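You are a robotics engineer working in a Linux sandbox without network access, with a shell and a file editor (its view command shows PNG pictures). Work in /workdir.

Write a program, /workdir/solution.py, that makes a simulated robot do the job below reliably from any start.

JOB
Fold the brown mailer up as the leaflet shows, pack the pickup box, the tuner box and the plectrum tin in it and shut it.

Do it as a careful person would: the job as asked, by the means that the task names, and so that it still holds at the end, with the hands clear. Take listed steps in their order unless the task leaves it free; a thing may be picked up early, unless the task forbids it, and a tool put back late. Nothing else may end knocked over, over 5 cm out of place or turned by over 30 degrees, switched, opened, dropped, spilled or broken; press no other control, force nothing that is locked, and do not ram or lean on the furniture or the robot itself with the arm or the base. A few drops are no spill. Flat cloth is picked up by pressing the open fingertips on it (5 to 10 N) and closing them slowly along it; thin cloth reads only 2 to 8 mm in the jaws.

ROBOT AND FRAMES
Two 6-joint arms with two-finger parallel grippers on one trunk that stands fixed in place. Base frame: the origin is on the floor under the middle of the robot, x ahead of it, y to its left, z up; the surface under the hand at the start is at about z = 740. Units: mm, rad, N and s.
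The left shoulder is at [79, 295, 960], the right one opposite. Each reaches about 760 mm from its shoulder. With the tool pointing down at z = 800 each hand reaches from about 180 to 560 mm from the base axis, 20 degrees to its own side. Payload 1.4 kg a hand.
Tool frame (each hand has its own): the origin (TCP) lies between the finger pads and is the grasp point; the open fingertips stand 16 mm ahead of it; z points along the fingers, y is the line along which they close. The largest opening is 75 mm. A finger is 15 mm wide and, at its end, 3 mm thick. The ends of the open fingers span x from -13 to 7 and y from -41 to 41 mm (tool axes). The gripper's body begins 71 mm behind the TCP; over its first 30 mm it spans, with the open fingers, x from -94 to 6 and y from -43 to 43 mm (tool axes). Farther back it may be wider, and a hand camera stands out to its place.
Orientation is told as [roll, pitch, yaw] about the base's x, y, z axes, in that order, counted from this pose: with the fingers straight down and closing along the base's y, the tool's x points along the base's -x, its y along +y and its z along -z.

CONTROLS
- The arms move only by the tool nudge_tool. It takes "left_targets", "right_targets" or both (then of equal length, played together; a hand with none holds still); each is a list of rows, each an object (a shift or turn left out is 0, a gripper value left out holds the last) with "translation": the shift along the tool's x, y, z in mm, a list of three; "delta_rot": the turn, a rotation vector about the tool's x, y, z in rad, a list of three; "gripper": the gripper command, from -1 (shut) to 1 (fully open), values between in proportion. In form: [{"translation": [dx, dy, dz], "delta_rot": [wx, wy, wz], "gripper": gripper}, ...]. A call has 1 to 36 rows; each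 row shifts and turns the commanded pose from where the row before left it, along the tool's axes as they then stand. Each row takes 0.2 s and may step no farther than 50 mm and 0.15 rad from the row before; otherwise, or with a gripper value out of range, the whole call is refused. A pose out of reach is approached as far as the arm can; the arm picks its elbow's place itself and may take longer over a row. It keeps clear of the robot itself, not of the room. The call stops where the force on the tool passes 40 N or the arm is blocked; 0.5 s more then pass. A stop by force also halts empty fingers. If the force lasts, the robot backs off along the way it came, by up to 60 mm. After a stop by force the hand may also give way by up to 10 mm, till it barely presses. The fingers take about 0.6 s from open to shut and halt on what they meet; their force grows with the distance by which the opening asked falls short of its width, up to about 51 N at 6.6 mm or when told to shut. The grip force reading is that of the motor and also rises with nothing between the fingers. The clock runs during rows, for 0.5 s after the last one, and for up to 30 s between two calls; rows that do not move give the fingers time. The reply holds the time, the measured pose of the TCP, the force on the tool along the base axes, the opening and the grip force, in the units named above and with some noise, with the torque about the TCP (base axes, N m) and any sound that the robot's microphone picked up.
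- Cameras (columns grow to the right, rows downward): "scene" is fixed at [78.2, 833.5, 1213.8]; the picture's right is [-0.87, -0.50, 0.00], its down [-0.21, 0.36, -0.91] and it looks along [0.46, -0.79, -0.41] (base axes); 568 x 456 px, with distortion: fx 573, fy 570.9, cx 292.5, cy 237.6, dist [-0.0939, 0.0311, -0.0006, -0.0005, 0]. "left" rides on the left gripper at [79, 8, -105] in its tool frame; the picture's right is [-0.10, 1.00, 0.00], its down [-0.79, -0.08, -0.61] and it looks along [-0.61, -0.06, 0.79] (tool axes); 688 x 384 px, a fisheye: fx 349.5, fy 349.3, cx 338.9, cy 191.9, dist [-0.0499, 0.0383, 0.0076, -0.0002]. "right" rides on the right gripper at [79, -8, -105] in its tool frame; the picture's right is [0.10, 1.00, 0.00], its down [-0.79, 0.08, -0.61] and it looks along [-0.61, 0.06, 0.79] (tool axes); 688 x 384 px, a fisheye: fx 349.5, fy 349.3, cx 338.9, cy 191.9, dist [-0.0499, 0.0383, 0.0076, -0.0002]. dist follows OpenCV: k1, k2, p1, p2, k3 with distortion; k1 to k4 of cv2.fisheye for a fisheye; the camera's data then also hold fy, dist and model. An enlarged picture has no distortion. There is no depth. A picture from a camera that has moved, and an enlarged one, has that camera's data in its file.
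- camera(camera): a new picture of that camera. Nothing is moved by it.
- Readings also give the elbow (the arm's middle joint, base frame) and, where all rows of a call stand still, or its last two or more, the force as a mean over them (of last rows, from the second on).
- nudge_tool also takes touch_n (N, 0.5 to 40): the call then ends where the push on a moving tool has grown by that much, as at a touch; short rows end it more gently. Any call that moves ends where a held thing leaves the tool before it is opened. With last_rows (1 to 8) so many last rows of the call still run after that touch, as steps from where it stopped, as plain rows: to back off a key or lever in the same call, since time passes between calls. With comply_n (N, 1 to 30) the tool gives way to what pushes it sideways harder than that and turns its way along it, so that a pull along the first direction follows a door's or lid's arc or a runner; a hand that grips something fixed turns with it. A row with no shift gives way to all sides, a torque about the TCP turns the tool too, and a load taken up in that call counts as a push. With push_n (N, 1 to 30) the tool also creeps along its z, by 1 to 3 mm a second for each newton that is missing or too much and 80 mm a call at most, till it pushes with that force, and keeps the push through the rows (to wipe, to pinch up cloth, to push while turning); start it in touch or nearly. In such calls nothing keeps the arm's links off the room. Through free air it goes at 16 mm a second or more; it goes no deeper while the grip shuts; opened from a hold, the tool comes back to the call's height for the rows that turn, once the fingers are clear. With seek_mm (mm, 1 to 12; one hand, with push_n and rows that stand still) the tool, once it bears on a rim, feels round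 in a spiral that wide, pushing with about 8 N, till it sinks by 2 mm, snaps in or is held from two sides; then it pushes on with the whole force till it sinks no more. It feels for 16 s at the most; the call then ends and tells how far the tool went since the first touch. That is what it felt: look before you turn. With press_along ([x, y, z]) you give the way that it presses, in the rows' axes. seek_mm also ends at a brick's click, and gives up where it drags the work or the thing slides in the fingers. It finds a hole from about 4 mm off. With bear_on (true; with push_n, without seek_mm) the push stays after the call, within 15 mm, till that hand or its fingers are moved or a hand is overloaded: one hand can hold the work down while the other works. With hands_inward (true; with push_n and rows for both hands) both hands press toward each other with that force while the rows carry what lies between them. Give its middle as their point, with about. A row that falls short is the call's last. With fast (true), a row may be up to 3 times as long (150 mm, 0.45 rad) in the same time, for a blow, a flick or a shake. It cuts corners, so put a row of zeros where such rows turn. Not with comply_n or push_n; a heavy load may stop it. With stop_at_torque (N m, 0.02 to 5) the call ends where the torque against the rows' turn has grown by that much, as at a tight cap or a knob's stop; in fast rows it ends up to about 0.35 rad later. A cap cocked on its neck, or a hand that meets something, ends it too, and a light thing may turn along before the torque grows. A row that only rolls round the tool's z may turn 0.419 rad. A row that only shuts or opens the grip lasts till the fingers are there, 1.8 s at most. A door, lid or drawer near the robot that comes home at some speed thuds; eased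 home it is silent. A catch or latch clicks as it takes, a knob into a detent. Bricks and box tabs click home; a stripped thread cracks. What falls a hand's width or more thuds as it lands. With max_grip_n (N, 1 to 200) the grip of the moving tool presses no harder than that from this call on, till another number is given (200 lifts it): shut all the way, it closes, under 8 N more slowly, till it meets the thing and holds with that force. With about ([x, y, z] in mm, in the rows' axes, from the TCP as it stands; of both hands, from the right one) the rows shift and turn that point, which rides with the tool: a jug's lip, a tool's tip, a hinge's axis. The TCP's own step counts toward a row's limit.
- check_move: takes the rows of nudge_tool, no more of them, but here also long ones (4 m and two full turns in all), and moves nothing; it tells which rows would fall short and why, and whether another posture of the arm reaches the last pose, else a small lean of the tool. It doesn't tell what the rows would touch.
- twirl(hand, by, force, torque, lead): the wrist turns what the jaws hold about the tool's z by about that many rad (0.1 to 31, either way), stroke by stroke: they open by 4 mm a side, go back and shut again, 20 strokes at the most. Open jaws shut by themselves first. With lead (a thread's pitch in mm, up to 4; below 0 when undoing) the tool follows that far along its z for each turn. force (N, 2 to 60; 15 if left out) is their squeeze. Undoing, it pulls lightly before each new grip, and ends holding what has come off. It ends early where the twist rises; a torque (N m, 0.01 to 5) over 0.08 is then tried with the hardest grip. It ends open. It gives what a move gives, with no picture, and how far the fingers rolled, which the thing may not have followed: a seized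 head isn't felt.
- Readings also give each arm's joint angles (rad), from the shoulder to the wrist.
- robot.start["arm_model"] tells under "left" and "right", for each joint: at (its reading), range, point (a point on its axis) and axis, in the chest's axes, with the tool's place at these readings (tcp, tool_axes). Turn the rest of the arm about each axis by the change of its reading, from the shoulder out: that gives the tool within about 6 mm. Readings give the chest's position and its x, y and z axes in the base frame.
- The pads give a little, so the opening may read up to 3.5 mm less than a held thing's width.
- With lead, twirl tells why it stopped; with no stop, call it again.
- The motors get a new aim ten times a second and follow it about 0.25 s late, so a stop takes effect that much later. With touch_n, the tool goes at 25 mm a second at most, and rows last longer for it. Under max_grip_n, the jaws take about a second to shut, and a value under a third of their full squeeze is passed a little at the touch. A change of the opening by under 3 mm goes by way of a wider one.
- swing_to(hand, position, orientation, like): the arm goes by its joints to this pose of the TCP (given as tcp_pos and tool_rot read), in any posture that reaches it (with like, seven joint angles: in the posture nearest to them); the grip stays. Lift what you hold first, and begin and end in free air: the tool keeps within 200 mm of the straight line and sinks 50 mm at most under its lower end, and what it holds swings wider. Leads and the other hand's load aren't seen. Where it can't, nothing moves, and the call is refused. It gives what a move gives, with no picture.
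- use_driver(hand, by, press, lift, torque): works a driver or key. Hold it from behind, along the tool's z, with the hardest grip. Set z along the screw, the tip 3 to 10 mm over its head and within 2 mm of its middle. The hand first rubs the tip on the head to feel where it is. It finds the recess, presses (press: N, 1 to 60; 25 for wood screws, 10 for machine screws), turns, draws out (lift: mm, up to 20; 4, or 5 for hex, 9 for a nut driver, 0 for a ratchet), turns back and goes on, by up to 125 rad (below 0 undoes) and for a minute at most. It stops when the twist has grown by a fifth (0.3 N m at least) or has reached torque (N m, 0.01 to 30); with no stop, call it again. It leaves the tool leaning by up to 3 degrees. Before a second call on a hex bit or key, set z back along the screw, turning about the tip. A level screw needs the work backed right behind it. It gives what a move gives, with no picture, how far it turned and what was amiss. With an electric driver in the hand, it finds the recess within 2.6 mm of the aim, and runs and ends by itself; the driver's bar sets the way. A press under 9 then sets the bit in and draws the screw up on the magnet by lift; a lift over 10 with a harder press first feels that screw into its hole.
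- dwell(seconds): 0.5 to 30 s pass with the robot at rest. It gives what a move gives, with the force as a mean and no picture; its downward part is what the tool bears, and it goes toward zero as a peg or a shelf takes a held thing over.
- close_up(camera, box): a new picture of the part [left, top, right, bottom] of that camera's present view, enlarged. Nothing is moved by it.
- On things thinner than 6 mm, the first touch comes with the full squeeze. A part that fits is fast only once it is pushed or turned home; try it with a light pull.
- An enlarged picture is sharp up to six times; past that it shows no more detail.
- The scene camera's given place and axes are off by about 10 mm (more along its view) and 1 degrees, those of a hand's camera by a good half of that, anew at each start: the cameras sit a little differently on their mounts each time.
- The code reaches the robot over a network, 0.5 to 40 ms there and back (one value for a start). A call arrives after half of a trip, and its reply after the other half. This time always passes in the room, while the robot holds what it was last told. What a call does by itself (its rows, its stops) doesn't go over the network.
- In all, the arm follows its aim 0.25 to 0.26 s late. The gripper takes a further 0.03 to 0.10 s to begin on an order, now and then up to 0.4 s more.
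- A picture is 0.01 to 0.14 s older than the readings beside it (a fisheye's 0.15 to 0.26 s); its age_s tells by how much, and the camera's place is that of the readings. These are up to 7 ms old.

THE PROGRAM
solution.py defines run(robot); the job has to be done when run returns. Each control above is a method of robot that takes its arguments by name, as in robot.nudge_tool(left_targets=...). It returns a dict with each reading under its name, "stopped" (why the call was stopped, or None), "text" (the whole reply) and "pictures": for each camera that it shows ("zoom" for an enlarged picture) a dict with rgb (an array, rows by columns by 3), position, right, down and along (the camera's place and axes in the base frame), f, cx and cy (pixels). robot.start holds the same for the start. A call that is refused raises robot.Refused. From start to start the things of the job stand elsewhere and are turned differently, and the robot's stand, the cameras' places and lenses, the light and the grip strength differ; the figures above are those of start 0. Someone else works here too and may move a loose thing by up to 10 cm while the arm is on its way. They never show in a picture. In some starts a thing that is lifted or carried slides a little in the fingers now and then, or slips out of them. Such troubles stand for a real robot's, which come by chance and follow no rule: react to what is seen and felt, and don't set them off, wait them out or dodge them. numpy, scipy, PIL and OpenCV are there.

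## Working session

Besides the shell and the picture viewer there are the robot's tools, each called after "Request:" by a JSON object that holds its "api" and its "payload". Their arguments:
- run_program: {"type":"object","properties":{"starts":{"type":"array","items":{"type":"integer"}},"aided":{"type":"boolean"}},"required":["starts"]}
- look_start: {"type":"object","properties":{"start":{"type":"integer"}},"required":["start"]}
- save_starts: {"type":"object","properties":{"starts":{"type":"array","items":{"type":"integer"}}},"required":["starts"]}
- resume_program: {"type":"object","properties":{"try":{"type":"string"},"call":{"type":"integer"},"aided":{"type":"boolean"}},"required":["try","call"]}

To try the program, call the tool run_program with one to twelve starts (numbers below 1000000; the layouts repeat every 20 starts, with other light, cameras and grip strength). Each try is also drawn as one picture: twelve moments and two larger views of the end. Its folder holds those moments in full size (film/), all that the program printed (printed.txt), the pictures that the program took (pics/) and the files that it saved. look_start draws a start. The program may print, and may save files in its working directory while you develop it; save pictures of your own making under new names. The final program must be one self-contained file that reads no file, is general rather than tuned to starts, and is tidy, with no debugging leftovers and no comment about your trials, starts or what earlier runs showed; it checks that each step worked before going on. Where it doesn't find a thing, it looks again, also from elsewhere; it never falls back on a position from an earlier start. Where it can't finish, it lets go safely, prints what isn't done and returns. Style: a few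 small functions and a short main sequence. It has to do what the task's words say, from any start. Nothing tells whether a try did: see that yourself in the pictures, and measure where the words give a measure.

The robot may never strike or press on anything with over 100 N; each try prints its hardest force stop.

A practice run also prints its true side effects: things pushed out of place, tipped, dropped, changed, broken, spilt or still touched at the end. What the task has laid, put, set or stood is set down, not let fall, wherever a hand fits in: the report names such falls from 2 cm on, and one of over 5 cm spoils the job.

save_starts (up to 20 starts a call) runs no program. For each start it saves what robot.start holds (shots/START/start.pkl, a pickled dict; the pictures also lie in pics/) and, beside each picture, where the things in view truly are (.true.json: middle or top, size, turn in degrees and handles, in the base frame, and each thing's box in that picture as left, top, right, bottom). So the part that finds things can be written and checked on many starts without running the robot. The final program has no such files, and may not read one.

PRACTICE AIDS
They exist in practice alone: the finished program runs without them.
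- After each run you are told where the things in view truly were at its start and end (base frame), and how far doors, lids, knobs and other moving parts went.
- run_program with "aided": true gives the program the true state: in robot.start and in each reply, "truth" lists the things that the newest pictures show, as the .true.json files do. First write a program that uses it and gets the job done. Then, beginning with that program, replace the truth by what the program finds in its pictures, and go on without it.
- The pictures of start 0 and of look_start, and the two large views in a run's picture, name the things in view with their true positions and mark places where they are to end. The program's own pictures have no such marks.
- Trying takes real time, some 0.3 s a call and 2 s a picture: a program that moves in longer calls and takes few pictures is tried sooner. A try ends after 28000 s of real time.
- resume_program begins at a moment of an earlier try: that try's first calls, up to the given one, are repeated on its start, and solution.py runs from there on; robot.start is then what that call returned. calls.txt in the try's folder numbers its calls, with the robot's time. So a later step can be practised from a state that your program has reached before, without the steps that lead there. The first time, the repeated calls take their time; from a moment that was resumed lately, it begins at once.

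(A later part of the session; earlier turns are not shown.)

```bash
cd /workdir; cat src/c_model.py src/c_views.py src/d_blank.py src/d_mailer.py
```

```text
# ---------------------------------------------------------------- the mailer

def mirrored(half):
    return half + [(u, -v) for u, v in half[::-1]]


def mailer_panels():
    """Each panel of the flat blank: what it hangs on, a point of its crease, the way it runs from there, and its outline."""
    ear = [(54.5, 84.5), (54.5, 128), (58.5, 132), (101, 132), (115.5, 109), (117, 84.5)]
    panels = {'floor': (None, None, None, mirrored([(-51.5, 88), (51.5, 88)])),
              'front': ('floor', (-51.5, 0), (-1, 0), mirrored([(-119, 85), (-51.5, 85)])),
              'back': ('floor', (51.5, 0), (1, 0), mirrored([(51.5, 85), (119.3, 85)])),
              'lid': ('back', (119.3, 0), (1, 0), mirrored([(119.3, 77.1), (218.9, 77.1)])),
              'flap': ('lid', (218.9, 0), (1, 0), mirrored([(218.9, 72.3), (263, 72.3), (275, 66), (280.5, 55)]))}
    halves = {'front ear': ('front', 84.5, [(-u, v) for u, v in ear]), 'back ear': ('back', 84.5, ear),
              'outer': ('floor', 88, [(-52.5, 88), (-52.5, 156), (52.5, 156), (52.5, 88)]),
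              'top': ('{} outer', 156, [(-50, 156), (-50, 163), (50, 163), (50, 156)]),
              'inner': ('{} top', 163, [(-48.3, 163), (-45.5, 229), (45.5, 229), (48.3, 163)]),
              'wing': ('lid', 77.1, [(122, 77.1), (127.5, 97), (140.5, 115), (163, 135.5), (191, 135.5), (211, 77.1)])}
    for side, name in NAME.items():
        for part, (parent, v, outline) in halves.items():
            panels[f'{name} {part}'] = parent.format(name), (0, side * v), (0, side), [(u, side * v) for u, v in outline]
    return panels


PANELS = mailer_panels()
PARENTS = [list(PANELS).index(parent or 'floor') for parent, *_ in PANELS.values()]


def folded(angles):
    """For each row of the panels' angles, the moves that take the panels from the flat blank to their places."""
    moves = np.tile(np.eye(4, dtype='f4'), (*angles.shape, 1, 1))
    for k, (parent, point, way, _) in enumerate(PANELS.values()):
        if parent:
            R = Rotation.from_rotvec(np.outer(angles[:, k], (way[1], -way[0], 0)), degrees=True).as_matrix()
            moves[:, k, :3, :3], moves[:, k, :3, 3] = R, (np.eye(3) - R) @ (*point, CARD / 2)
            moves[:, k] = moves[:, PARENTS[k]] @ moves[:, k]
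    return moves


# ---------------------------------------------------------------- pictures

class View:
    """A picture with its camera's pose and its colour maps."""

    def __init__(self, picture, arm=None):
        self.picture, self.arm = picture, arm
        axes = np.stack([picture[k] for k in ('right', 'down', 'along')], 1)
        self.pose = self.given = frame(Rotation.from_matrix(axes).as_matrix(), picture['position'])
        if arm:
            self.joints, self.hand, self.opening = arm.joints, arm.pose, arm.width
            self.pose = arm.true_camera(self.joints, self.given)
        log = np.log(cv2.GaussianBlur(picture['rgb'].astype('f4') + 4, (0, 0), .8))
        self.warmth = (log[..., 0] + log[..., 1]) / 2 - log[..., 2]
        self.redness = log[..., 0] - log[..., 1]
        self.light = log.mean(2)

    def pixels(self, points, pose=None):
        p = self.picture
        x, y, z = np.moveaxis(apply(inverse(self.pose if pose is None else pose), points), -1, 0)
        k = p.get('dist')
        if p.get('model') == 'fisheye':
            r = np.hypot(x, y) + 1e-9
            t = np.minimum(np.arctan2(r, z), 1.4)
            scale = t * np.polyval([k[3], k[2], k[1], k[0], 1], t * t) / r
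            x, y = x * scale, y * scale
        else:
            x, y = np.clip([x, y] / np.maximum(z, 1e-3), -2, 2)
            if p.get('model') == 'radial':
                r = x * x + y * y
                scale = np.polyval([k[4], k[1], k[0], 1], r)
                x, y = (x * scale + 2 * k[2] * x * y + k[3] * (r + 2 * x * x),
                        y * scale + 2 * k[3] * x * y + k[2] * (r + 2 * y * y))
        return np.stack([p['cx'] + p['f'] * x, p['cy'] + p.get('fy', p['f']) * y], -1)

    def rays(self, pixels):
        """The directions in which a hand's camera sees pixels."""
        p = self.picture
        K = vec((p['f'], 0, p['cx']), (0, p['fy'], p['cy']), (0, 0, 1))
        flat = cv2.fisheye.undistortPoints(pixels.astype(float)[:, None], K, vec(*p['dist']))[:, 0]
        rays = np.c_[flat, np.ones(len(flat))] @ self.pose[:3, :3].T
        return rays / np.linalg.norm(rays, axis=1)[:, None]

    def clear(self):
        """Where the camera's own hand does not hide the view."""
        mask = np.ones(self.light.shape, 'u1')
        for part in hand_shape(self.opening + 3)[:3]:
            cv2.fillConvexPoly(mask, cv2.convexHull(self.pixels(apply(self.hand, part)).astype('i4')), 0)
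        return cv2.erode(mask, np.ones((19, 19)))

    def tints(self):
        """Warmth and redness, counted from those of the card."""
        return self.warmth - self.arm.card[0], self.redness - self.arm.card[1]

    def sample(self, image, points, pose=None):
        """An image's values where the points show; NaN outside it."""
        px = self.pixels(points, pose).astype('f4')
        values = cv2.remap(image, px.reshape(len(px), -1, 2), None, cv2.INTER_LINEAR, borderValue=np.nan)
        return values.reshape(px.shape[:-1])

    def browns(self):
        """Warmth and light where card or wood shows, NaN elsewhere."""
        ground = grid(np.arange(230, 520, 4), np.arange(-200, 240, 4), TABLE)
        warmth, redness = self.sample(self.warmth, ground), self.sample(self.redness, ground)
        brown = warmth > np.nanpercentile(warmth, 85) - .35
        mask = (abs(self.warmth - np.median(warmth[brown]) - .04) < .22) & (abs(self.redness - np.median(redness[brown])) < .12)
        mask = cv2.erode(mask.astype('u1'), np.ones((5, 5))) > 0
        return [np.where(mask, image, np.nan).astype('f4') for image in (self.warmth, self.light)]


def grid(xs, ys, z):
    return np.stack(np.meshgrid(xs, ys, z, indexing='ij'), -1)[:, :, 0].astype(float)


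# ---------------------------------------------------------------- the flat blank

OUTLINE = [(-119, 12), (-119, 85), (-117, 87), (-115.5, 109), (-101, 132), (-58.5, 132), (-54.5, 128), (-52.5, 133),
           (-52.5, 156), (-48.3, 157), (-45.5, 229), (45.5, 229), (48.3, 157), (52.5, 156), (52.5, 133), (54.5, 128),
           (58.5, 132), (101, 132), (115.5, 109), (117, 87), (123, 80), (127.5, 97), (140.5, 115), (163, 135.5),
           (191, 135.5), (211, 77.5), (218.9, 77.5), (221, 72.3), (263, 72.3), (275, 66), (280.5, 55), (280.5, 0)]
CREASES = [((-51.5, 0), (-51.5, 80)), ((51.5, 0), (51.5, 80)), ((119.3, 0), (119.3, 72)), ((218.9, 0), (218.9, 68)),
           ((-48, 88), (-16, 88)), ((48, 88), (16, 88)), ((60, 85), (112, 85)), ((-60, 85), (-112, 85)),
           ((128, 77.1), (205, 77.1))]
STEP_FILTER = vec(-1, -1, -1, -1, -1, -.5, 0, .5, 1, 1, 1, 1, 1) / 5.5
LINE_FILTER = vec(1, 1, .6, 0, -.6, -1.2, -1.6, -1.2, -.6, 0, .6, 1, 1) / 5.2


def spread(segments, spacing, height):
    """Points spread along level segments, and the normals to their left."""
    points, normals = [], []
    for a, b in np.array(list(segments), float):
        count = int(np.linalg.norm(b - a) // spacing)
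        for k in range(count):
            points.append([*a + (b - a) * (k + .5) / count, height])
            normals.append(np.cross((0, 0, 1), [*unit(b - a), 0]))
    return np.array(points), np.array(normals)


def along(segments):
    """Points along segments of the blank's left half and of its mirror image, and their normals."""
    return [np.vstack([half, half * [1, -1, 1]]) for half in spread(segments, 6, 3)]


EDGE_POINTS, EDGE_NORMALS = along(zip(OUTLINE, OUTLINE[1:]))
CREASE_POINTS, CREASE_NORMALS = along(CREASES)


def search_blank(view):
    """Likely places (x, y, yaw) of the flat blank, best first: its outline is less warm than the wood."""
    xs, ys = np.arange(-150, 900, 4), np.arange(-520, 540, 4)
    top = view.sample(view.browns()[0], grid(xs, ys, TABLE + 3))
    slopes = [cv2.GaussianBlur(np.nan_to_num(np.clip(g, -.03, .03)), (0, 0), 1.3) for g in np.gradient(top)]
    found = []
    for yaw in range(-51, 52, 3):
        R = turn((0, 0, 1), yaw)
        cells = np.round(EDGE_POINTS @ R.T / 4).astype(int)
        score = sum(n[0] * slopes[0][82 + i:166 + i, 76 + j:188 + j] + n[1] * slopes[1][82 + i:166 + i, 76 + j:188 + j]
                    for (i, j, _), n in zip(cells, EDGE_NORMALS @ R.T))
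        i, j = np.unravel_index(score.argmax(), score.shape)
        found.append((score[i, j], xs[82 + i], ys[76 + j], yaw))
    return [place[1:] for place in sorted(found, reverse=True)[:3]]


def fit_blank(view, box, reaches=(16, 12, 8, 5, 3, 3)):
    """The camera's pose in the box's axes, from the blank's edges and creases, and how many points agree."""
    warmth, light = view.browns()
    points, normals = np.vstack([EDGE_POINTS, CREASE_POINTS]), np.vstack([EDGE_NORMALS, CREASE_NORMALS])
    tangents, is_edge = np.cross((0, 0, 1), normals), np.arange(len(points)) < len(EDGE_POINTS)
    guess, x = inverse(box) @ view.pose, np.zeros(6)
    for reach in reaches:
        pose, across = guess @ offset(x), np.arange(-reach - 3, reach + 3.1, .5)
        strips = (points[:, None, None] + normals[:, None, None] * across[:, None, None]
                  + tangents[:, None, None] * vec(-2, 0, 2)[:, None])
        windows = [np.lib.stride_tricks.sliding_window_view(view.sample(image, strips, pose).mean(2), 13, 1)
                   for image in (warmth, light)]
        shifts, good = peaks(np.where(is_edge[:, None], windows[0] @ STEP_FILTER, windows[1] @ LINE_FILTER), .015)
        if good.sum() < 30:
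            return pose, 0
        seen = (points + normals * (shifts / 2 - reach)[:, None])[good]
        px = view.pixels(seen, pose)
        way = (view.pixels(seen + tangents[good], pose) - px)[:, ::-1] * [-1, 1]
        way /= np.linalg.norm(way, axis=1)[:, None]
        fit = least_squares(lambda x: np.r_[((view.pixels(points[good], guess @ offset(x)) - px) * way).sum(1),
                                            x / vec(40, 40, 40, .15, .15, .15)],
                            x, loss='cauchy', f_scale=reach / 5, x_scale=vec(1, 1, 1, .003, .003, .003))
        x = fit.x
    return guess @ offset(x), int((abs(fit.fun[:-6]) < 1).sum())


def peaks(responses, least):
    """Where each row peaks, between its samples, and whether that peak can be trusted."""
    rows, filled = np.arange(len(responses)), np.nan_to_num(responses)
    best = filled.argmax(1)
    k = np.clip(best, 1, filled.shape[1] - 2)
    before, top, after = filled[rows, k - 1], filled[rows, k], filled[rows, k + 1]
    good = (np.isfinite(responses).mean(1) > .7) & (top > least) & (k == best)
    return k + (before - after) / np.minimum(before + after - 2 * top, -1e-6) / 2, good


def flat_place(T):
    return vec(*T[:2, 3], np.degrees(np.arctan2(T[1, 0], T[0, 0])))


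def sight_blank(view, guess=None):
    """The camera's pose in the box's axes, or None if the flat blank is not made out."""
    pose, agreeing = fit_blank(view, guess) if guess is not None else (None, 0)
    if agreeing < 170:
        pose, agreeing = max((fit_blank(view, on_table(*place)) for place in search_blank(view)), key=lambda f: f[1])
    note('sight', agreeing)
    return pose if agreeing >= 170 else None


def adjust(rig, sights, box):
    """Fit both arms' errors and the blank's place to all sights; gives the blank's frame and each sight's miss."""
    def misses(x):
        errors, box = {LEFT: x[:18], RIGHT: x[18:36]}, on_table(*x[36:])
        moves = [inverse(box @ seen) @ view.arm.true_camera(view.joints, view.given, errors[view.arm.side])
                 for view, seen in sights]
        return np.array([np.r_[apply(T, (0, 0, 200)) - (0, 0, 200), 150 * rotvec(T[:3, :3])] for T in moves]) * 2

    spread = np.tile(Arm.SPREAD, 2)
    x = np.r_[rig[LEFT].errors, rig[RIGHT].errors, flat_place(box)]
    x = least_squares(lambda x: np.r_[misses(x).ravel(), x[:36] / spread], x, loss='soft_l1', f_scale=2,
                      x_scale=np.r_[spread, 10, 10, 2], ftol=1e-4).x
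    rig[LEFT].errors, rig[RIGHT].errors = x[:18], x[18:36]
    return on_table(*x[36:]), np.linalg.norm(misses(x), axis=1) / 2


def parked(side):
    return frame(pointing((0, 0, -1), (-1, 0, 0)), (300, 300 * side, 985)), 75


def survey_poses(side, box):
    """Varied poses from which a hand's camera sees the middle of the blank."""
    target = apply(box, (40, 0, 0))
    for ahead, inward, roll, distance in ((0, 5, 0, 200), (-12, 10, -35, 150), (-5, 40, 0, 170), (25, 30, 30, 170),
                                          (20, 35, 90, 170), (0, 5, 70, 130), (30, -5, 10, 130)):
        R = turn((1, 0, 0), -side * inward) @ turn((0, 1, 0), -ahead) @ turn((0, 0, 1), -side * roll) @ parked(side)[0][:3, :3]
        T = tool(target, R, vec(15, 0, 0) + distance * vec(-.25, 0, .97))
        T[:3, 3] = np.maximum(T[:3, 3], (285, -np.inf, TABLE + 85))
        yield T


def find_blank(rig, side):
    """Look for the flat blank from one place after another; gives the view and the camera's pose in the box's axes."""
    for x, y, inward, ahead in ((340, 70, .1, 0), (300, 0, 0, -.15), (400, 150, .3, .2), (330, 200, .1, 0), (400, 0, .2, .2)):
        rig.go(side, frame(pointing((ahead, -inward * side, -1), (-1, 0, 0)), (x, y * side, 965)))
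        view = rig.look(side)
        seen = sight_blank(view)
        if seen is not None:
            rig.go(side, parked(side))
            return view, seen
    raise Failed('the flat mailer is not to be seen')


def survey(rig, side, box):
    """Sights of the flat blank from many sides."""
    sights = []
    for T in survey_poses(side, box):
        if rig[side].reaches(T) and rig.go(side, T):
            view = rig.look(side)
            sights.append((view, sight_blank(view, box)))
    rig.go(side, parked(side))
    return [(view, seen) for view, seen in sights if seen is not None]


def calibrate(rig):
    """Learn the arms' errors and the card's colour from the flat blank, and give its frame. The sights must all agree."""
    rig.move({side: [parked(side)] for side in NAME})
    middle = grid(np.arange(-45, 110, 5), np.arange(-70, 70, 5), CARD)
    for _ in range(3):
        sights = [find_blank(rig, side) for side in NAME]
        box = sights[0][0].pose @ inverse(sights[0][1])
        for side in NAME:
            box = adjust(rig, sights, box)[0]
            sights += survey(rig, side, box)
            rig[side].card = np.nanmedian([[view.sample(image, middle, seen) for image in (view.warmth, view.redness)]
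                                           for view, seen in sights if view.arm.side == side], (0, 2, 3))
        box, misses = adjust(rig, sights, box)
        note('cal', flat_place(box), misses, np.degrees(rig[side].errors[:6]), rig[side].errors[6:9], rig[side].errors[12:15])
        if misses.max() < 5:
            return box
        for arm in rig.arms.values():
            arm.errors = np.zeros(18)
    raise Failed('the sights of the flat mailer do not agree')


# ---------------------------------------------------------------- the mailer while it is folded

def blank_map():
    """The flat blank in cells of 1 mm, each with its panel's number, or -1."""
    cells = np.full((420, 480), -1, 'i1')
    for k, (*_, outline) in enumerate(PANELS.values()):
        cv2.fillPoly(cells, [np.int32(vec(*outline) + (125, 240))[:, ::-1]], k)
    return cells


def panel_at(u, v, cells=blank_map()):
    return cells[np.clip(u + 125.5, 0, 419).astype(int), np.clip(v + 240.5, 0, 479).astype(int)]


def card_edges():
    """Points along all cut edges and creases: their panels, places and directions, and whether they lie on a crease."""
    rows = []
    for k, (*_, outline) in enumerate(PANELS.values()):
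        for point, normal in zip(*spread(zip(outline, np.roll(outline, -1, 0)), 7, CARD / 2)):
            beyond = panel_at(*point[:2] + 2 * normal[:2] * np.sign(normal[:2] @ (point[:2] - np.mean(outline, 0))))
            if beyond < 0 or PARENTS[beyond] != k:
                rows.append((k, point.astype('f4'), np.cross(normal, (0, 0, 1)).astype('f4'), beyond == PARENTS[k]))
    return map(np.array, zip(*rows))


OWNERS, POINTS, WAYS, ON_CREASE = card_edges()
BENDS = {'floor': (0, 0), 'front': (-4, 120), 'back': (-4, 120), 'lid': (-20, 100), 'flap': (-4, 120), 'ear': (-24, 128),
         'outer': (0, 96), 'top': (0, 92), 'inner': (0, 92), 'wing': (-4, 176)}
LEAST, MOST = vec(*[BENDS[name.split()[-1]] for name in PANELS]).T


class Edges:
    """How much each pixel of a view looks like an edge of card, for each of twelve directions."""

    def __init__(self, rig, view):
        self.view, self.clear, other = view, view.clear(), rig.arms[-view.arm.side]
        *fingers, body, wrist = hand_shape(other.width)
        for part in (*fingers, np.vstack([body, wrist, (-44, 45, -260), (-44, -45, -260)])):
            cv2.fillConvexPoly(self.clear, cv2.convexHull(view.pixels(apply(other.pose, part)).astype('i4')), 0)
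        self.clear[[0, -1]] = self.clear[:, [0, -1]] = 0
        w, r = view.tints()
        brown = cv2.erode(((abs(w - .1) < .3) & (abs(r - .03) < .14)).astype('f4'), np.ones((3, 3)))
        brown = cv2.dilate(brown, np.ones((9, 9)))
        (light_y, light_x), (warmth_y, warmth_x) = np.gradient(view.light / .06), np.gradient(view.warmth / .04)
        xx, yy, xy = (cv2.Sobel(view.light / .08, -1, *order) for order in ((2, 0), (0, 2), (1, 1)))
        y, x = np.mgrid[-4:5, -4:5]
        self.maps = np.zeros((12, *w.shape), 'f4')
        for k in range(12):
            c, s = float(cos(15 * k)), float(sin(15 * k))
            line = np.exp(-(x * c + y * s) ** 2 / 12.5) * np.maximum(1 - abs(y * c - x * s), 0)
            across = c * light_y - s * light_x, c * warmth_y - s * warmth_x, s * s * xx + c * c * yy - 2 * s * c * xy
            energy = sum(cv2.filter2D(image, -1, line / line.sum()) ** 2 for image in across)
            energy = cv2.GaussianBlur(energy / (1 + energy), (0, 0), .8)
            self.maps[k] = (energy - .8 * cv2.blur(energy, (15, 15))) * brown

    def shown(self, box, angles):
        """For each row of angles: the places and directions of the edge points, and how well the camera sees each."""
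        moves, panels = folded(angles), np.arange(len(PANELS))[:, None]
        R, t = moves[..., :3, :3], moves[..., :3, 3]
        eyes = np.einsum('hkij,hki->hkj', R, apply(inverse(box), self.view.pose[:3, 3]).astype('f4') - t)
        sight = eyes[:, OWNERS] - POINTS
        on_face = POINTS + np.sign(sight) * np.float32([0, 0, CARD / 2])
        points = np.einsum('hnij,hnj->hni', R[:, OWNERS], on_face) + t[:, OWNERS]
        u, v, w = np.moveaxis((points[:, None] - t[:, :, None]) @ R, -1, 0)
        share = (CARD / 2 - w) / (eyes[..., 2:] - w + 1e-9)
        met = panel_at(u + share * (eyes[..., :1] - u), v + share * (eyes[..., 1:2] - v))
        hidden = ((met == panels) & (OWNERS != panels) & (share > .003) & (share < 1)).any(1)
        facing = np.clip(8 * abs(sight[..., 2]) / np.linalg.norm(sight, axis=2), .3, 1)
        return points, np.einsum('hnij,nj->hni', R[:, OWNERS], WAYS), ~hidden * np.where(ON_CREASE, 1, facing)

    def match(self, points, ways, weights, bar=.1):
        """How far each row of edge points, given in the room, does better on the picture's edges than the bar."""
        px = self.view.pixels(points)
        dx, dy = np.moveaxis(self.view.pixels(points + ways) - px, -1, 0)
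        x, y = np.moveaxis(np.clip(px + .5, 0, np.subtract(self.clear.shape[::-1], 1)).astype(int), -1, 0)
        direction = np.round(np.arctan2(dy, dx) * 12 / np.pi).astype(int) % 12
        return ((self.maps[direction, y, x] - bar) * self.clear[y, x] * weights * np.minimum(np.hypot(dx, dy), 1.2)).sum(-1)


def merits(pictures, box, rows, bar=.1):
    shown = (picture.shown(box, rows) for picture in pictures)
    return sum(picture.match(apply(box, points), ways @ box[:3, :3].T, weights, bar)
               for picture, (points, ways, weights) in zip(pictures, shown))


def best_place(pictures, box, angles, reach, step, spin):
    """The place near the given one at which a mailer with these angles fits the pictures best."""
    shifts = grid(*[np.arange(-reach, reach + .1, step)] * 2, 0).reshape(-1, 1, 3)
    shown, found = [picture.shown(box, angles[None]) for picture in pictures], []
    for yaw in np.arange(-spin, spin + .01, step * 2 / 3):
        T = spun(box, yaw)
        scores = sum(picture.match(apply(T, points[weights > 0]) + shifts, ways[weights > 0] @ T[:3, :3].T, weights[weights > 0])
                     for picture, (points, ways, weights) in zip(pictures, shown))
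        found.append((scores.max(), frame(p=shifts[scores.argmax(), 0]) @ T))
    return max(found, key=lambda place: place[0])[1]


def fit_mailer(pictures, box, angles, turns, likely):
    """Make the given turns of creases, and shift the whole, till the model fits the pictures; gives merit, place and angles."""
    for steps, search in ((range(-176, 177, 4), (9, 1.5, 3)), (range(-12, 13, 2), (3, 1, 4 / 3)), (range(-2, 3), (1, .5, 2 / 3))):
        for way in turns:
            rows = angles + np.outer(steps, way)
            rows = rows[((rows >= LEAST) & (rows <= MOST)).all(1)]
            scores = merits(pictures, box, rows) + likely(rows)
            angles = rows[scores.argmax()]
        box = best_place(pictures, box, angles, *search)
    return scores.max(), box, angles


def sight_mailer(rig, views, box, angles, aims):
    """The mailer's place and angles, or None if it is not made out. The aims are angles that may have come about since."""
    def likely(rows):
        return 2 * np.maximum(*(weight * np.exp(-((rows - start) / 12) ** 2) for weight, start in zip((1, .7), starts))).sum(1)

    def turning(*names):
        return np.isin(list(PANELS), names) * 1.0

    pictures = [Edges(rig, view) for view in views]
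    starts = [vec(*{**angles, **changes}.values()) for changes in (aims, {})]
    loose = [name for name in PANELS if name in ('front', 'back', 'lid', 'left wing', 'right wing', *aims) and 'inner' not in name]
    turns = [turning(name, name.replace('top', 'inner')) for name in loose] + [turning('back') - turning('lid')]
    for search in ((18, 3, 6), (124, 4, 32)):
        _, place, fitted = max((fit_mailer(pictures, best_place(pictures, box, start, *search), start, turns, likely)
                                for start in starts[:1 + bool(aims)]), key=lambda fit: fit[0])
        S['q'] = .1 + .1 * merits(pictures, place, fitted[None])[0] / (merits(pictures, place, fitted[None])[0] - merits(pictures, place, fitted[None], .2)[0]); S.setdefault('qs', []).append(S['q']); S.setdefault('bs', []).append(place)
        if merits(pictures, place, fitted[None], S.get('bar', .24))[0] > 0:
            return place, dict(zip(PANELS, fitted))
    return None
```

```bash
cd /workdir; cat src/e_fold.py src/f_things.py
```

```text
# ---------------------------------------------------------------- folding

DOWN, FREE = vec(0, 0, -1), np.zeros(3)


def leaning(side, inward=0, ahead=0, camera=(-1, 0, 0)):
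    """Tool axes (box axes) for a hand on one side, its fingers slanting inward and toward the lid."""
    return pointing(vec(np.tan(np.radians(ahead)), -side * np.tan(np.radians(inward)), -1), vec(*camera) * (1, side, 1))


def lowest_tip(R, opening):
    """The corner of the fingertips that is nearest to the table."""
    corners = vec(*[(x, y * (opening / 2 + 2), 16) for x in (-7, 3) for y in (-1, 1)])
    heights = corners @ R[2]
    return corners[heights < heights.min() + .5].mean(0)


def lowest_pad(R, opening):
    """The lowest point of the edge that ends the lower finger's pad."""
    corners = vec(*[(x, y * opening / 2, 16) for x in (-7, 3) for y in (-1, 1)])
    heights = corners @ R[2]
    return corners[heights < heights.min() + .5].mean(0)


class Crease:
    """A hinge in the box's axes: its middle, the way that its panel runs when unfolded, and the way that it rises."""

    def __init__(self, middle, flat, rising=(0, 0, 1)):
        self.middle, self.flat, self.rising = vec(*middle), vec(*flat), vec(*rising)

    def along(self, angle):
        return self.flat * cos(angle) + self.rising * sin(angle)

    def at(self, angle, reach, v=0, behind=CARD / 2):
        """A point on the panel's outer face, shifted by v to the left."""
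        return self.middle + reach * self.along(angle) - behind * self.along(angle + 90) + (0, v, 0)

    def force(self, angle, onward):
        return onward * self.along(angle + 90)

    def turned(self, box, angle):
        """The move of the room that turns the panel by an angle."""
        return box @ hinge(self.middle, np.cross(self.flat, self.rising), angle) @ inverse(box)


FRONT, BACK = Crease((-51.5, 0, 1.5), (-1, 0, 0)), Crease((51.5, 0, 1.5), (1, 0, 0))


class Hand:
    """A hand that works on the box with one point of its fingers, in the box's axes."""

    def __init__(self, rig, side, box, R, point=TIP):
        self.rig, self.side, self.box, self.R, self.point = rig, side, box, R, vec(*point)

    def at(self, place, force=FREE, R=None):
        return self.box @ tool(vec(*place), self.R if R is None else R, self.point), self.box[:3, :3] @ force

    def go(self, *path, **options):
        return self.rig.go(self.side, *path, **options)

    @property
    def place(self):
        return apply(inverse(self.box) @ self.rig[self.side].pose, self.point)


def hold_down(rig, side, box, place, inward=25, ahead=0, opening=0, force=21, brace=FREE, entry=None):
    """Press the fingertips on the card, so that the other hand can work on it; gives the way out again.

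    With an entry the hand comes down at that u, leaning away from the lid, whose top edge its wrist would meet.
    """
    R = leaning(side, inward, ahead, (0, 1, 0))
    tilted, over = (R, place) if entry is None else (leaning(side, inward, 16, (0, 1, 0)), (entry, place[1]))
    hand = Hand(rig, side, box, R, lowest_tip(R, opening))
    way = [(*hand.at((*over, 105), R=tilted), 0), (*hand.at((*over, 16), R=tilted), 0), (*hand.at((*place, 13)), opening)]
    hand.go(*way)
    hand.go(hand.at((*place, CARD - 1)), force * DOWN, force * DOWN + brace, step=10, tag='hold')
    return side, way[::-1]


def let_up(rig, hold):
    side, way = hold
    rig.go(side, FREE, step=12)
    rig.go(side, way[0], step=12)
    rig.go(side, *way[1:])


def carry(rig, side, moves, **options):
    """Take the hand through moves of the room, each counted from where the hand is now."""
    start = rig[side].goal
    return rig.go(side, *[move @ start for move in moves], **options)


def stand_by(rig, side, box):
    """Bring a working hand out to the side of the box."""
    rig.go(side, box @ tool(vec(-45, side * 195, 130), leaning(side, 25, 10)), free=True)


def set_crease(rig):
    """A crease that is kept bent for a while springs back less."""
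    rig.take(rig.robot.dwell(seconds=25))


def pinch_panel(rig, side, box, u, root, length, top, ahead=0):
    """Take hold of a flat panel's outer edge: one fingertip pushes against the edge and rises, lets go and slides under."""
    inward, edge = vec(0, -side, 0), vec(u, side * (root + length), 0)
    crease = Crease((u, side * root, CARD / 2), -inward)
    for lean, margin in ((45, 6), (50, 9), (42, 9), (48, 12)):
        R, start = leaning(side, lean, ahead), edge - margin * inward
        hand = Hand(rig, side, box, R, lowest_pad(R, 24))
        hand.go((*hand.at(start + (0, 0, 50)), 24), hand.at(start + (0, 0, 10)))
        hand.go(hand.at(start), 5 * DOWN, step=8)
        hand.go(2 * DOWN, hand.at(edge, 2 * DOWN + 3 * inward), hand.at(edge, 3 * DOWN + 8 * inward), step=1.5, tag='in')
        hand.go(*[hand.at(crease.at(angle, length, behind=0), np.interp(angle, (30, 60), (8, 4)) * inward)
                  for angle in np.linspace(0, top, 5)], step=6, tag='pried')
        hand.go(FREE, hand.at(crease.at(top, length + 15, side * top * .6)), hand.at(start + (0, 0, 6)), step=15, tag='let')
        hand.go(hand.at(edge + 20 * inward + (0, 0, 6)), hand.at(crease.at(45, length - 20)), step=8)
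        hand.point = TIP
        hand.go((*hand.at(crease.at(45, length - 20, behind=0), R=leaning(side, 45, ahead)), 0), step=3, rest=2, tag='pinch')
        if rig[side].width > 1:
            return
    raise Failed('a flat panel could not be lifted')


def grip_edge(hand, place, opening=60, distance=105):
    """Slip the open fingers over an edge and shut them."""
    pose = hand.at(place)[0]
    hand.go((backed(pose, distance), opening), pose, step=30, free=True)
    hand.go(20, 0, rest=2, tag='gripped')
    if hand.rig[hand.side].width < 1:
        raise Failed('the card is not in the fingers')


def wing_slant(rig, side, box):
    """How far the fingers must slant ahead to reach the edge of a flat wing."""
    def reached(ahead):
        return rig[side].reaches(*[box @ tool(vec(182, side * v, w), leaning(side, 45, ahead)) for v, w in ((150, 55), (150, 0), (104, 24))])
    return next(filter(reached, (0, 8, 16)), 24)


def pry_side(rig, box):
    """The side whose wing is better within reach."""
    return min(NAME, key=lambda side: 5 * wing_slant(rig, side, box) + apply(box, (177, side * 135, 0))[0])


def pinch_wing(rig, side, box, angles):
    ahead = wing_slant(rig, side, box)
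    if angles[NAME[side] + ' wing'] > 18:
        return grip_edge(Hand(rig, side, box, leaning(side, 45, ahead)), (177, side * 104, 28), 52, 70)
    holder = hold_down(rig, -side, frame(p=apply(box, (150, -side * 50, 0))), (0, 0), 18, 10, opening=20, force=22)
    pinch_panel(rig, side, box, 177, 77.1, 58.4, 35, ahead)
    let_up(rig, holder)


def start_walls(rig, side, box):
    """With a wing in the hand, bend the front and the back wall so far that a finger fits under each."""
    holder = hold_down(rig, -side, box, (-72, -side * 40), ahead=-10, opening=20, force=18)
    carry(rig, side, [FRONT.turned(box, -angle) for angle in (10, 20, 30, 40, 28, 16)], step=20, tag='front')
    let_up(rig, holder)
    carry(rig, side, [FRONT.turned(box, angle) for angle in (8, 16)], step=20)
    holder = hold_down(rig, -side, box, (-25, -side * 30), opening=20)
    carry(rig, side, [BACK.turned(box, angle) for angle in (15, 30, 45, 58, 70)], step=20, tag='back')
    set_crease(rig)
    carry(rig, side, [BACK.turned(box, angle) for angle in (-14, -28)], step=20, tag='eased')
    let_up(rig, holder)


def fold_back(rig, side, box, angles):
    """Push the back wall far over with the fingers' straight edge, so that it springs back to upright."""
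    def at(angle, reach, v, force=0):
        return hand.at(BACK.at(angle, reach, side * v), BACK.force(angle, force))

    holder = hold_down(rig, -side, box, (-31, 0), inward=20, ahead=min(44, 44 - (381 - box[0, 3]) / 3), force=18)
    hand, start = Hand(rig, side, box, leaning(side, 45), (4, 0, 16)), min(angles['back'] - 7, 55)
    hand.go((*at(start + 8, 110, 185), 0), at(start, 105, 160), at(start + 1, 105, 110), step=25, tag='under')
    stages = ((40, 105, 90, .5), (54, 100, 72, 1), (66, 88, 66, 1.3), (80, 68, 66, 2), (95, 60, 66, 2.5), (110, 61, 66, 3.5))
    hand.go(*[at(*stage) for stage in stages if stage[0] > start + 3], step=12, tag='b110')
    reach = 62
    for angle, force in ((123, 3.5), (134, 4), (149, 14)):
        reach += np.clip(62 - np.linalg.norm((hand.place - BACK.middle)[::2]), -8, 8)
        hand.go(at(angle, reach, 66, force), step=10, rest=1, tag=f'b{angle}' if angle < 140 else 'back')
    set_crease(rig)
    hand.go(*[at(angle, 55, 66) for angle in (136, 113, 90, 68)], hand.at(BACK.at(66, 55, side * 190) + (0, 0, 50)), step=20, tag='off')
    let_up(rig, holder)


def fold_front(rig, side, box):
    """Hook a finger under the front wall's edge and push the wall far over."""
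    holder = hold_down(rig, -side, box, (29, -side * 8), inward=40, force=22, brace=vec(-3, 0, 0), entry=0)
    R = leaning(side, 30, 20, (0, 1, 0))
    hand = Hand(rig, side, box, R)

    def at(angle, reach, opening, v, force=FREE):
        hand.point = lowest_pad(R, opening)
        return *hand.at(FRONT.at(angle, reach, side * v), force), opening

    hand.go((*hand.at((-100, side * 110, 110)), 60), at(30, 85, 60, 24), at(4, 76, 60, 24))
    hand.go(at(4, 63, 60, 24, vec(4, 0, 0)), at(12, 61, 60, 24, vec(5, 0, 1)), at(25, 58, 55, 24, vec(5, 0, 1)),
            at(45, 55, 45, 30, vec(4, 0, 1)), step=8, tag='a45')
    hand.go(*[at(angle, 53, 24, v, FRONT.force(angle, force)) for angle, v, force in ((70, 48, 2.5), (95, 64, 2.5), (120, 70, 3), (143, 70, 6))],
            step=12, rest=3, tag='front')
    set_crease(rig)
    hand.go(at(135, 55, 24, 70), at(110, 58, 30, 70), at(90, 60, 30, 70), at(78, 62, 30, 70), at(78, 110, 30, 70), step=20, tag='off')
    let_up(rig, holder)


def hold_open(rig, side, box):
    """Hold the floor down with open fingers, which also keep the front and back walls from leaning in."""
    return hold_down(rig, side, box, (0, side * 34), inward=30, opening=56, entry=4)


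def hold_wall(rig, side, box, angles):
    """Grip the front wall, stand it upright and press the box down by it; gives the way out again."""
    hand, u = Hand(rig, side, box, leaning(side, 42, 0, (0, 1, 0))), FRONT.at(angles['front'], 50)[0] + 3
    hand.go((*hand.at((u, side * 80, 115)), 56), hand.at((u, side * 40, 44)), step=30)
    hand.go((*hand.at((-56, side * 40, 44)), 24), (*hand.at((-51.5, side * 40, 44)), 0), step=6, rest=2, tag='grip')
    if rig[side].width < 1:
        raise Failed('the front wall is not in the fingers')
    hand.go(22 * DOWN, step=10, tag='hold')
    return side, [(*hand.at((-54, side * 40, 44)), 36), hand.at((-56, side * 80, 115))]


def ear_hand(rig, side, box, wall):
    return Hand(rig, side, box, leaning(side, 33, 12, (-.25, -1, 0)) if wall is FRONT else leaning(side, 35, 0, (-.1, -1, 0)))


def fold_ear(rig, side, box, wall, lean=66):
    """Push an ear round till it points into the box. The wall gives way to the push, first inward, then outward."""
    def ear(tilt):
        return Crease(wall.at(tilt, 32, side * 85, 0), (0, side, 0), wall.along(tilt + 90))

    hand, flat = ear_hand(rig, side, box, wall), ear(min(lean, 66))
    hand.go((*hand.at(flat.at(0, 85, behind=22) + (0, 0, 50)), 0), hand.at(flat.at(0, 60, behind=22) + (0, 0, 15)),
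            hand.at(flat.at(0, 33, behind=20) + (0, 0, 8)), step=30)
    stages = ((10, 84, 1), (40, 86, 1.5), (70, 85, 1.7), (100, 78, 2), (125, 70, 2.5), (142, 64, 3.5))
    hand.go(*[hand.at(ear(tilt).at(angle, 33, behind=4), ear(tilt).force(angle, force)) for angle, tilt, force in stages], step=10, rest=2, tag='ear')
    set_crease(rig)
    hand.go(*[hand.at(ear(tilt).at(angle, 34, behind=4)) for angle, tilt in ((130, 66), (100, 70), (75, 70), (60, 70))],
            hand.at(ear(70).at(55, 34, side * 60, 4) + (0, 0, 30)), step=20, tag='off')


def fold_side(rig, side, box, angles):
    """Raise a side against the ears and roll its inner wall over them. A side that is already curled is taken between open fingers."""
    outer, inner = Crease((-26, side * 88, 1.5), (0, side, 0)), Crease((0, side * 85, 71), (0, 0, 1), (0, -side, 0))
    rise, curl = angles[NAME[side] + ' outer'], angles[NAME[side] + ' top'] + angles[NAME[side] + ' inner']
    if rise + curl < 30:
        pinch_panel(rig, side, box, -26, 135, 94, 60)
        carry(rig, side, [outer.turned(box, angle) for angle in (15, 30, 45)], step=20, tag='carried')
        rig.go(side, 30, backed(rig[side].goal, 45), step=15, tag='released')
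    opening, under = (74, outer.at(np.clip(rise - 8, 7, 15), 62)) if curl > 60 else (0, outer.at(15, 100))
    hand = Hand(rig, side, box, leaning(side, 45), (0, side * opening / 2, 16))
    hand.go((*hand.at(outer.at(45, 185)), opening), hand.at(outer.at(15, 160)), hand.at(under), step=25, tag='under')
    hand.go(*[hand.at(outer.at(angle, 60, behind=4), outer.force(angle, force), leaning(side, inward, ahead))
              for angle, force, inward, ahead in ((40, 1.5, 45, 10), (60, 1.5, 45, 20), (75, 2, 40, 28), (90, 3, 40, 28))], step=12, tag='s90')

    def at(angle, reach, opening, force, inward=0, onward=1):
        hand.R = leaning(side, inward, 33 + 13 * onward)
        hand.point = vec(-2, -side * opening / 2, 16)
        return *hand.at(inner.at(angle, reach, behind=5) + (30 * onward - 3, 0, 0), inner.force(angle, force)), opening

    if curl > 60:
        stages = ((90, 36, 50, 2, 18), (110, 40, 48, 2, 16), (130, 44, 42, 2, 7))
    else:
        stages = ((0, 48, 0, 1.5, 35, 0), (30, 48, 30, 1.5, 24, .5), (60, 48, 70, 2, 18), (90, 48, 74, 2, 18), (110, 48, 66, 2, 16), (130, 48, 50, 2, 7))
    hand.go(*[at(*stage) for stage in stages[:-2]], step=10, tag='half'); ang(rig, side, 'half')
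    hand.go(*[at(*stage) for stage in stages[-2:]], at(148, 51, 37, 1), at(157, 52, 29, 0), step=10, tag='rolled'); ang(rig, side, 'rolled')
    lock_side(rig, side, box)


def lock_side(rig, side, box):
    """Squeeze the double wall shut with the fingertips, low down, and press its top with the palm till the tab clicks."""
    hand, arm, clicks = Hand(rig, side, box, leaning(side, 0, 46)), rig[side], rig.clicks
    low = hand.at((28, side * 84.5, 24))[0]
    for lift in (0, 3, 6):
        hand.go((*hand.at((28, side * 77, 21), lift * DOWN), 27), step=6, tag='down'); ang(rig, side, 'down')
        hand.go((low, -lift * DOWN, 9.3), step=2, rest=2, tag='low'); ang(rig, side, 'low')
        if arm.width < 13:
            break
    if arm.width > 22:
        raise Failed('the double wall is not between the fingers')
    for force in (25, 30):
        with suppress(Failed):
            arm.contact = PALM
            hand.go((low, 12 * DOWN, 9.3), step=4, tag='body'); ang(rig, side, 'body')
            hand.go((), rest=12, push_n=force, press_along=(-arm.pose[2, :3]).tolist(), tag='push')
        ang(rig, side, 'pushed')
        if rig.clicks > clicks:
            break
    hand.go((FREE, 13), step=10); ang(rig, side, 'open')
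    arm.contact = TIP
    hand.go((*hand.at((25, side * 84.5, 60)), 30), hand.at((15, side * 84.5, 125)), step=15, free=True, tag='off'); ang(rig, side, 'off')


def flatten_wing(rig, side, box, angles):
    """Squeeze a wing flat with the lid, and stand the back wall upright by it."""
    def at(angle, out, behind):
        R = turn((0, 1, 0), angle - 90).T @ leaning(side, 45, 0, (0, -1, 0))
        return hand.at(BACK.at(angle, 112 + out, side * (70 + out), behind), R=R)

    hand, start = Hand(rig, side, box, None), np.clip(angles['back'] + 5, 65, 85)
    hand.go((*at(start, 75, -12), 75), at(start, 0, -12), step=30, tag='around')
    hand.go((*at(88, 0, 0), 20), (*at(92, 0, 0), 0), step=8, rest=2, tag='flat')
    rig.take(rig.robot.dwell(seconds=15))
    hand.go((*at(86, 0, 0), 40), at(86, 75, 0), step=20, tag='off')


# ---------------------------------------------------------------- the things

THINGS = {'pickup box': (90, 44, 18), 'tuner box': (64, 46, 17), 'plectrum tin': (59, 39, 16)}


def coloured(view, name):
    """Where a picture surely shows a thing's colour (blue, yellow, red), and how far each pixel leans toward it."""
    w, r = view.tints()
    sure, like = {'pickup box': ((w < -.75) & (r < -.34), -w / .6),
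                  'tuner box': ((w - 2 * r > .35) & (w > .3), (w - 2 * r - .02) / .6),
                  'plectrum tin': ((r > .3) & (r > 1.2 * w + .1), (r - .5 * w - .02) / .28)}[name]
    return cv2.morphologyEx(sure.astype('u1'), cv2.MORPH_CLOSE, np.ones((9, 9))), np.clip(like, 0, 1).astype('f4')


def corners(size):
    return vec(*[(a / 2, b / 2, c) for a in (-1, 1) for b in (-1, 1) for c in (0, 1)]) * size


def sight_thing(view, name, level=0):
    """Fit a thing's outline to each patch of its colour; gives the best as (the share of the outline seen, frame)."""
    size, eye, top, best = THINGS[name], view.pose[:3, 3], TABLE + level + THINGS[name][2], (0, None)
    sure, like = coloured(view, name)

    def on_top(points):
        return eye + (points - eye) * ((top - eye[2]) / (points[:, 2:] - eye[2]))

    def outline(x):
        shape = on_top(apply(on_table(*x), corners(size)) + (0, 0, level))
        ring = cv2.convexHull(shape[:, :2].astype('f4'), clockwise=True)[:, 0]
        return spread(zip(ring, np.roll(ring, -1, 0)), 4, top)

    def search(middle):
        cells, found = np.arange(-120, 121, 2), []
        plan = cv2.GaussianBlur(np.nan_to_num(view.sample(like, grid(cells + middle[0], cells + middle[1], top))).clip(0, .6), (0, 0), .8)
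        for yaw in range(0, 180, 6):
            points, normals = outline((*middle, yaw))
            inner, outer = (np.clip(np.round((points[:, :2] - middle + normals[:, :2] * d) / 2).astype(int) + 42, 0, 84) for d in (-3, 3))
            score = sum(plan[i:i + 37, j:j + 37] - plan[k:k + 37, l:l + 37] for (i, j), (k, l) in zip(inner, outer)) / len(points)
            found.append((score.max(), *middle + 2 * vec(*np.unravel_index(score.argmax(), score.shape)) - 36, yaw))
        return max(found)[1:]

    for contour in cv2.findContours(sure, cv2.RETR_EXTERNAL, cv2.CHAIN_APPROX_SIMPLE)[0]:
        rays = view.rays(contour[:, 0])
        if cv2.contourArea(contour) < 150 or rays[:, 2].max() > -.15:
            continue
        middle, extent, _ = cv2.minAreaRect(on_top(eye + rays)[:, :2].astype('f4'))
        if not .5 < max(extent) / size[0] < 2.5:
            continue
        x = search(vec(*middle))
        for reach in (5, 4, 3):
            points, normals = outline(x)
            strips = points[:, None] + normals[:, None] * np.arange(-reach - 3, reach + 3.1, .5)[:, None]
            shifts, good = peaks(-np.lib.stride_tricks.sliding_window_view(view.sample(like, strips), 13, 1) @ STEP_FILTER, .13)
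            if good.sum() < 12:
                break
            moves = np.c_[normals[:, :2], np.radians(np.cross(points - (*x[:2], 0), normals)[:, 2])][good]
            fit = least_squares(lambda step: moves @ step - (shifts / 2 - reach)[good], np.zeros(3), loss='cauchy', ftol=1e-3)
            x = x + fit.x
        else:
            best = max(best, ((abs(fit.fun) < 2).sum() / len(points), on_table(*x) @ frame(p=(0, 0, level))), key=lambda b: b[0])
    return best


def outside(T, size, points):
    """How far points are from a thing, seen from above."""
    return np.linalg.norm(np.maximum(abs(apply(inverse(T), points)[..., :2]) - vec(*size[:2]) / 2, 0), axis=-1)


class Room:
    """The table: how much room each cell has before something that is neither wood nor card nor one of the things."""
    CELLS = grid(np.arange(100, 900, 5), np.arange(-700, 700, 5), TABLE)

    def __init__(self, views, box, things):
        votes = np.zeros(self.CELLS.shape[:2])
        for view in views:
            w, r = view.tints()
            brown = np.where((abs(w - .15) < .25) & (abs(r - .45 * w) < .1), 1, -1.5).astype('f4') * view.clear()
            for name, T in things.items():
                cv2.fillConvexPoly(brown, cv2.convexHull(view.pixels(apply(T, corners(THINGS[name]) * 1.15)).astype('i4')), .1)
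            steep = (view.pose[2, 3] - TABLE) / np.linalg.norm(self.CELLS - view.pose[:3, 3], axis=2)
            votes += np.nan_to_num(view.sample(brown, self.CELLS)) * steep ** 3
        for name, T in things.items():
            votes[outside(T, THINGS[name], self.CELLS) < 13] = 1
        labels = cv2.connectedComponents(cv2.morphologyEx((votes > 0).astype('u1'), cv2.MORPH_OPEN, np.ones((13, 13))))[1]
        free = labels == self.at(box[:3, 3], labels)
        self.room = 5 * (distance_transform_edt(free) - distance_transform_edt(~free))

    def at(self, points, values=None):
        index = np.clip(np.round((points - self.CELLS[0, 0])[..., :2] / 5).astype(int), 0, np.subtract(self.CELLS.shape[:2], 1))
        return (self.room if values is None else values)[index[..., 0], index[..., 1]]

    def lane(self):
        """The y at which to fold: near the robot's middle, with room for a hand at either end of the blank."""
        ys = np.arange(-90, 91, 5)
        ends = grid(np.arange(310, 430, 10), np.r_[-345:-239:15, 240:291:25], TABLE)
        return max(ys, key=lambda y: np.minimum([self.at(ends + (0, y - more, 0)).min() for more in (0, 30)], 5) @ (1, .4) - .2 * abs(y - 20))
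```

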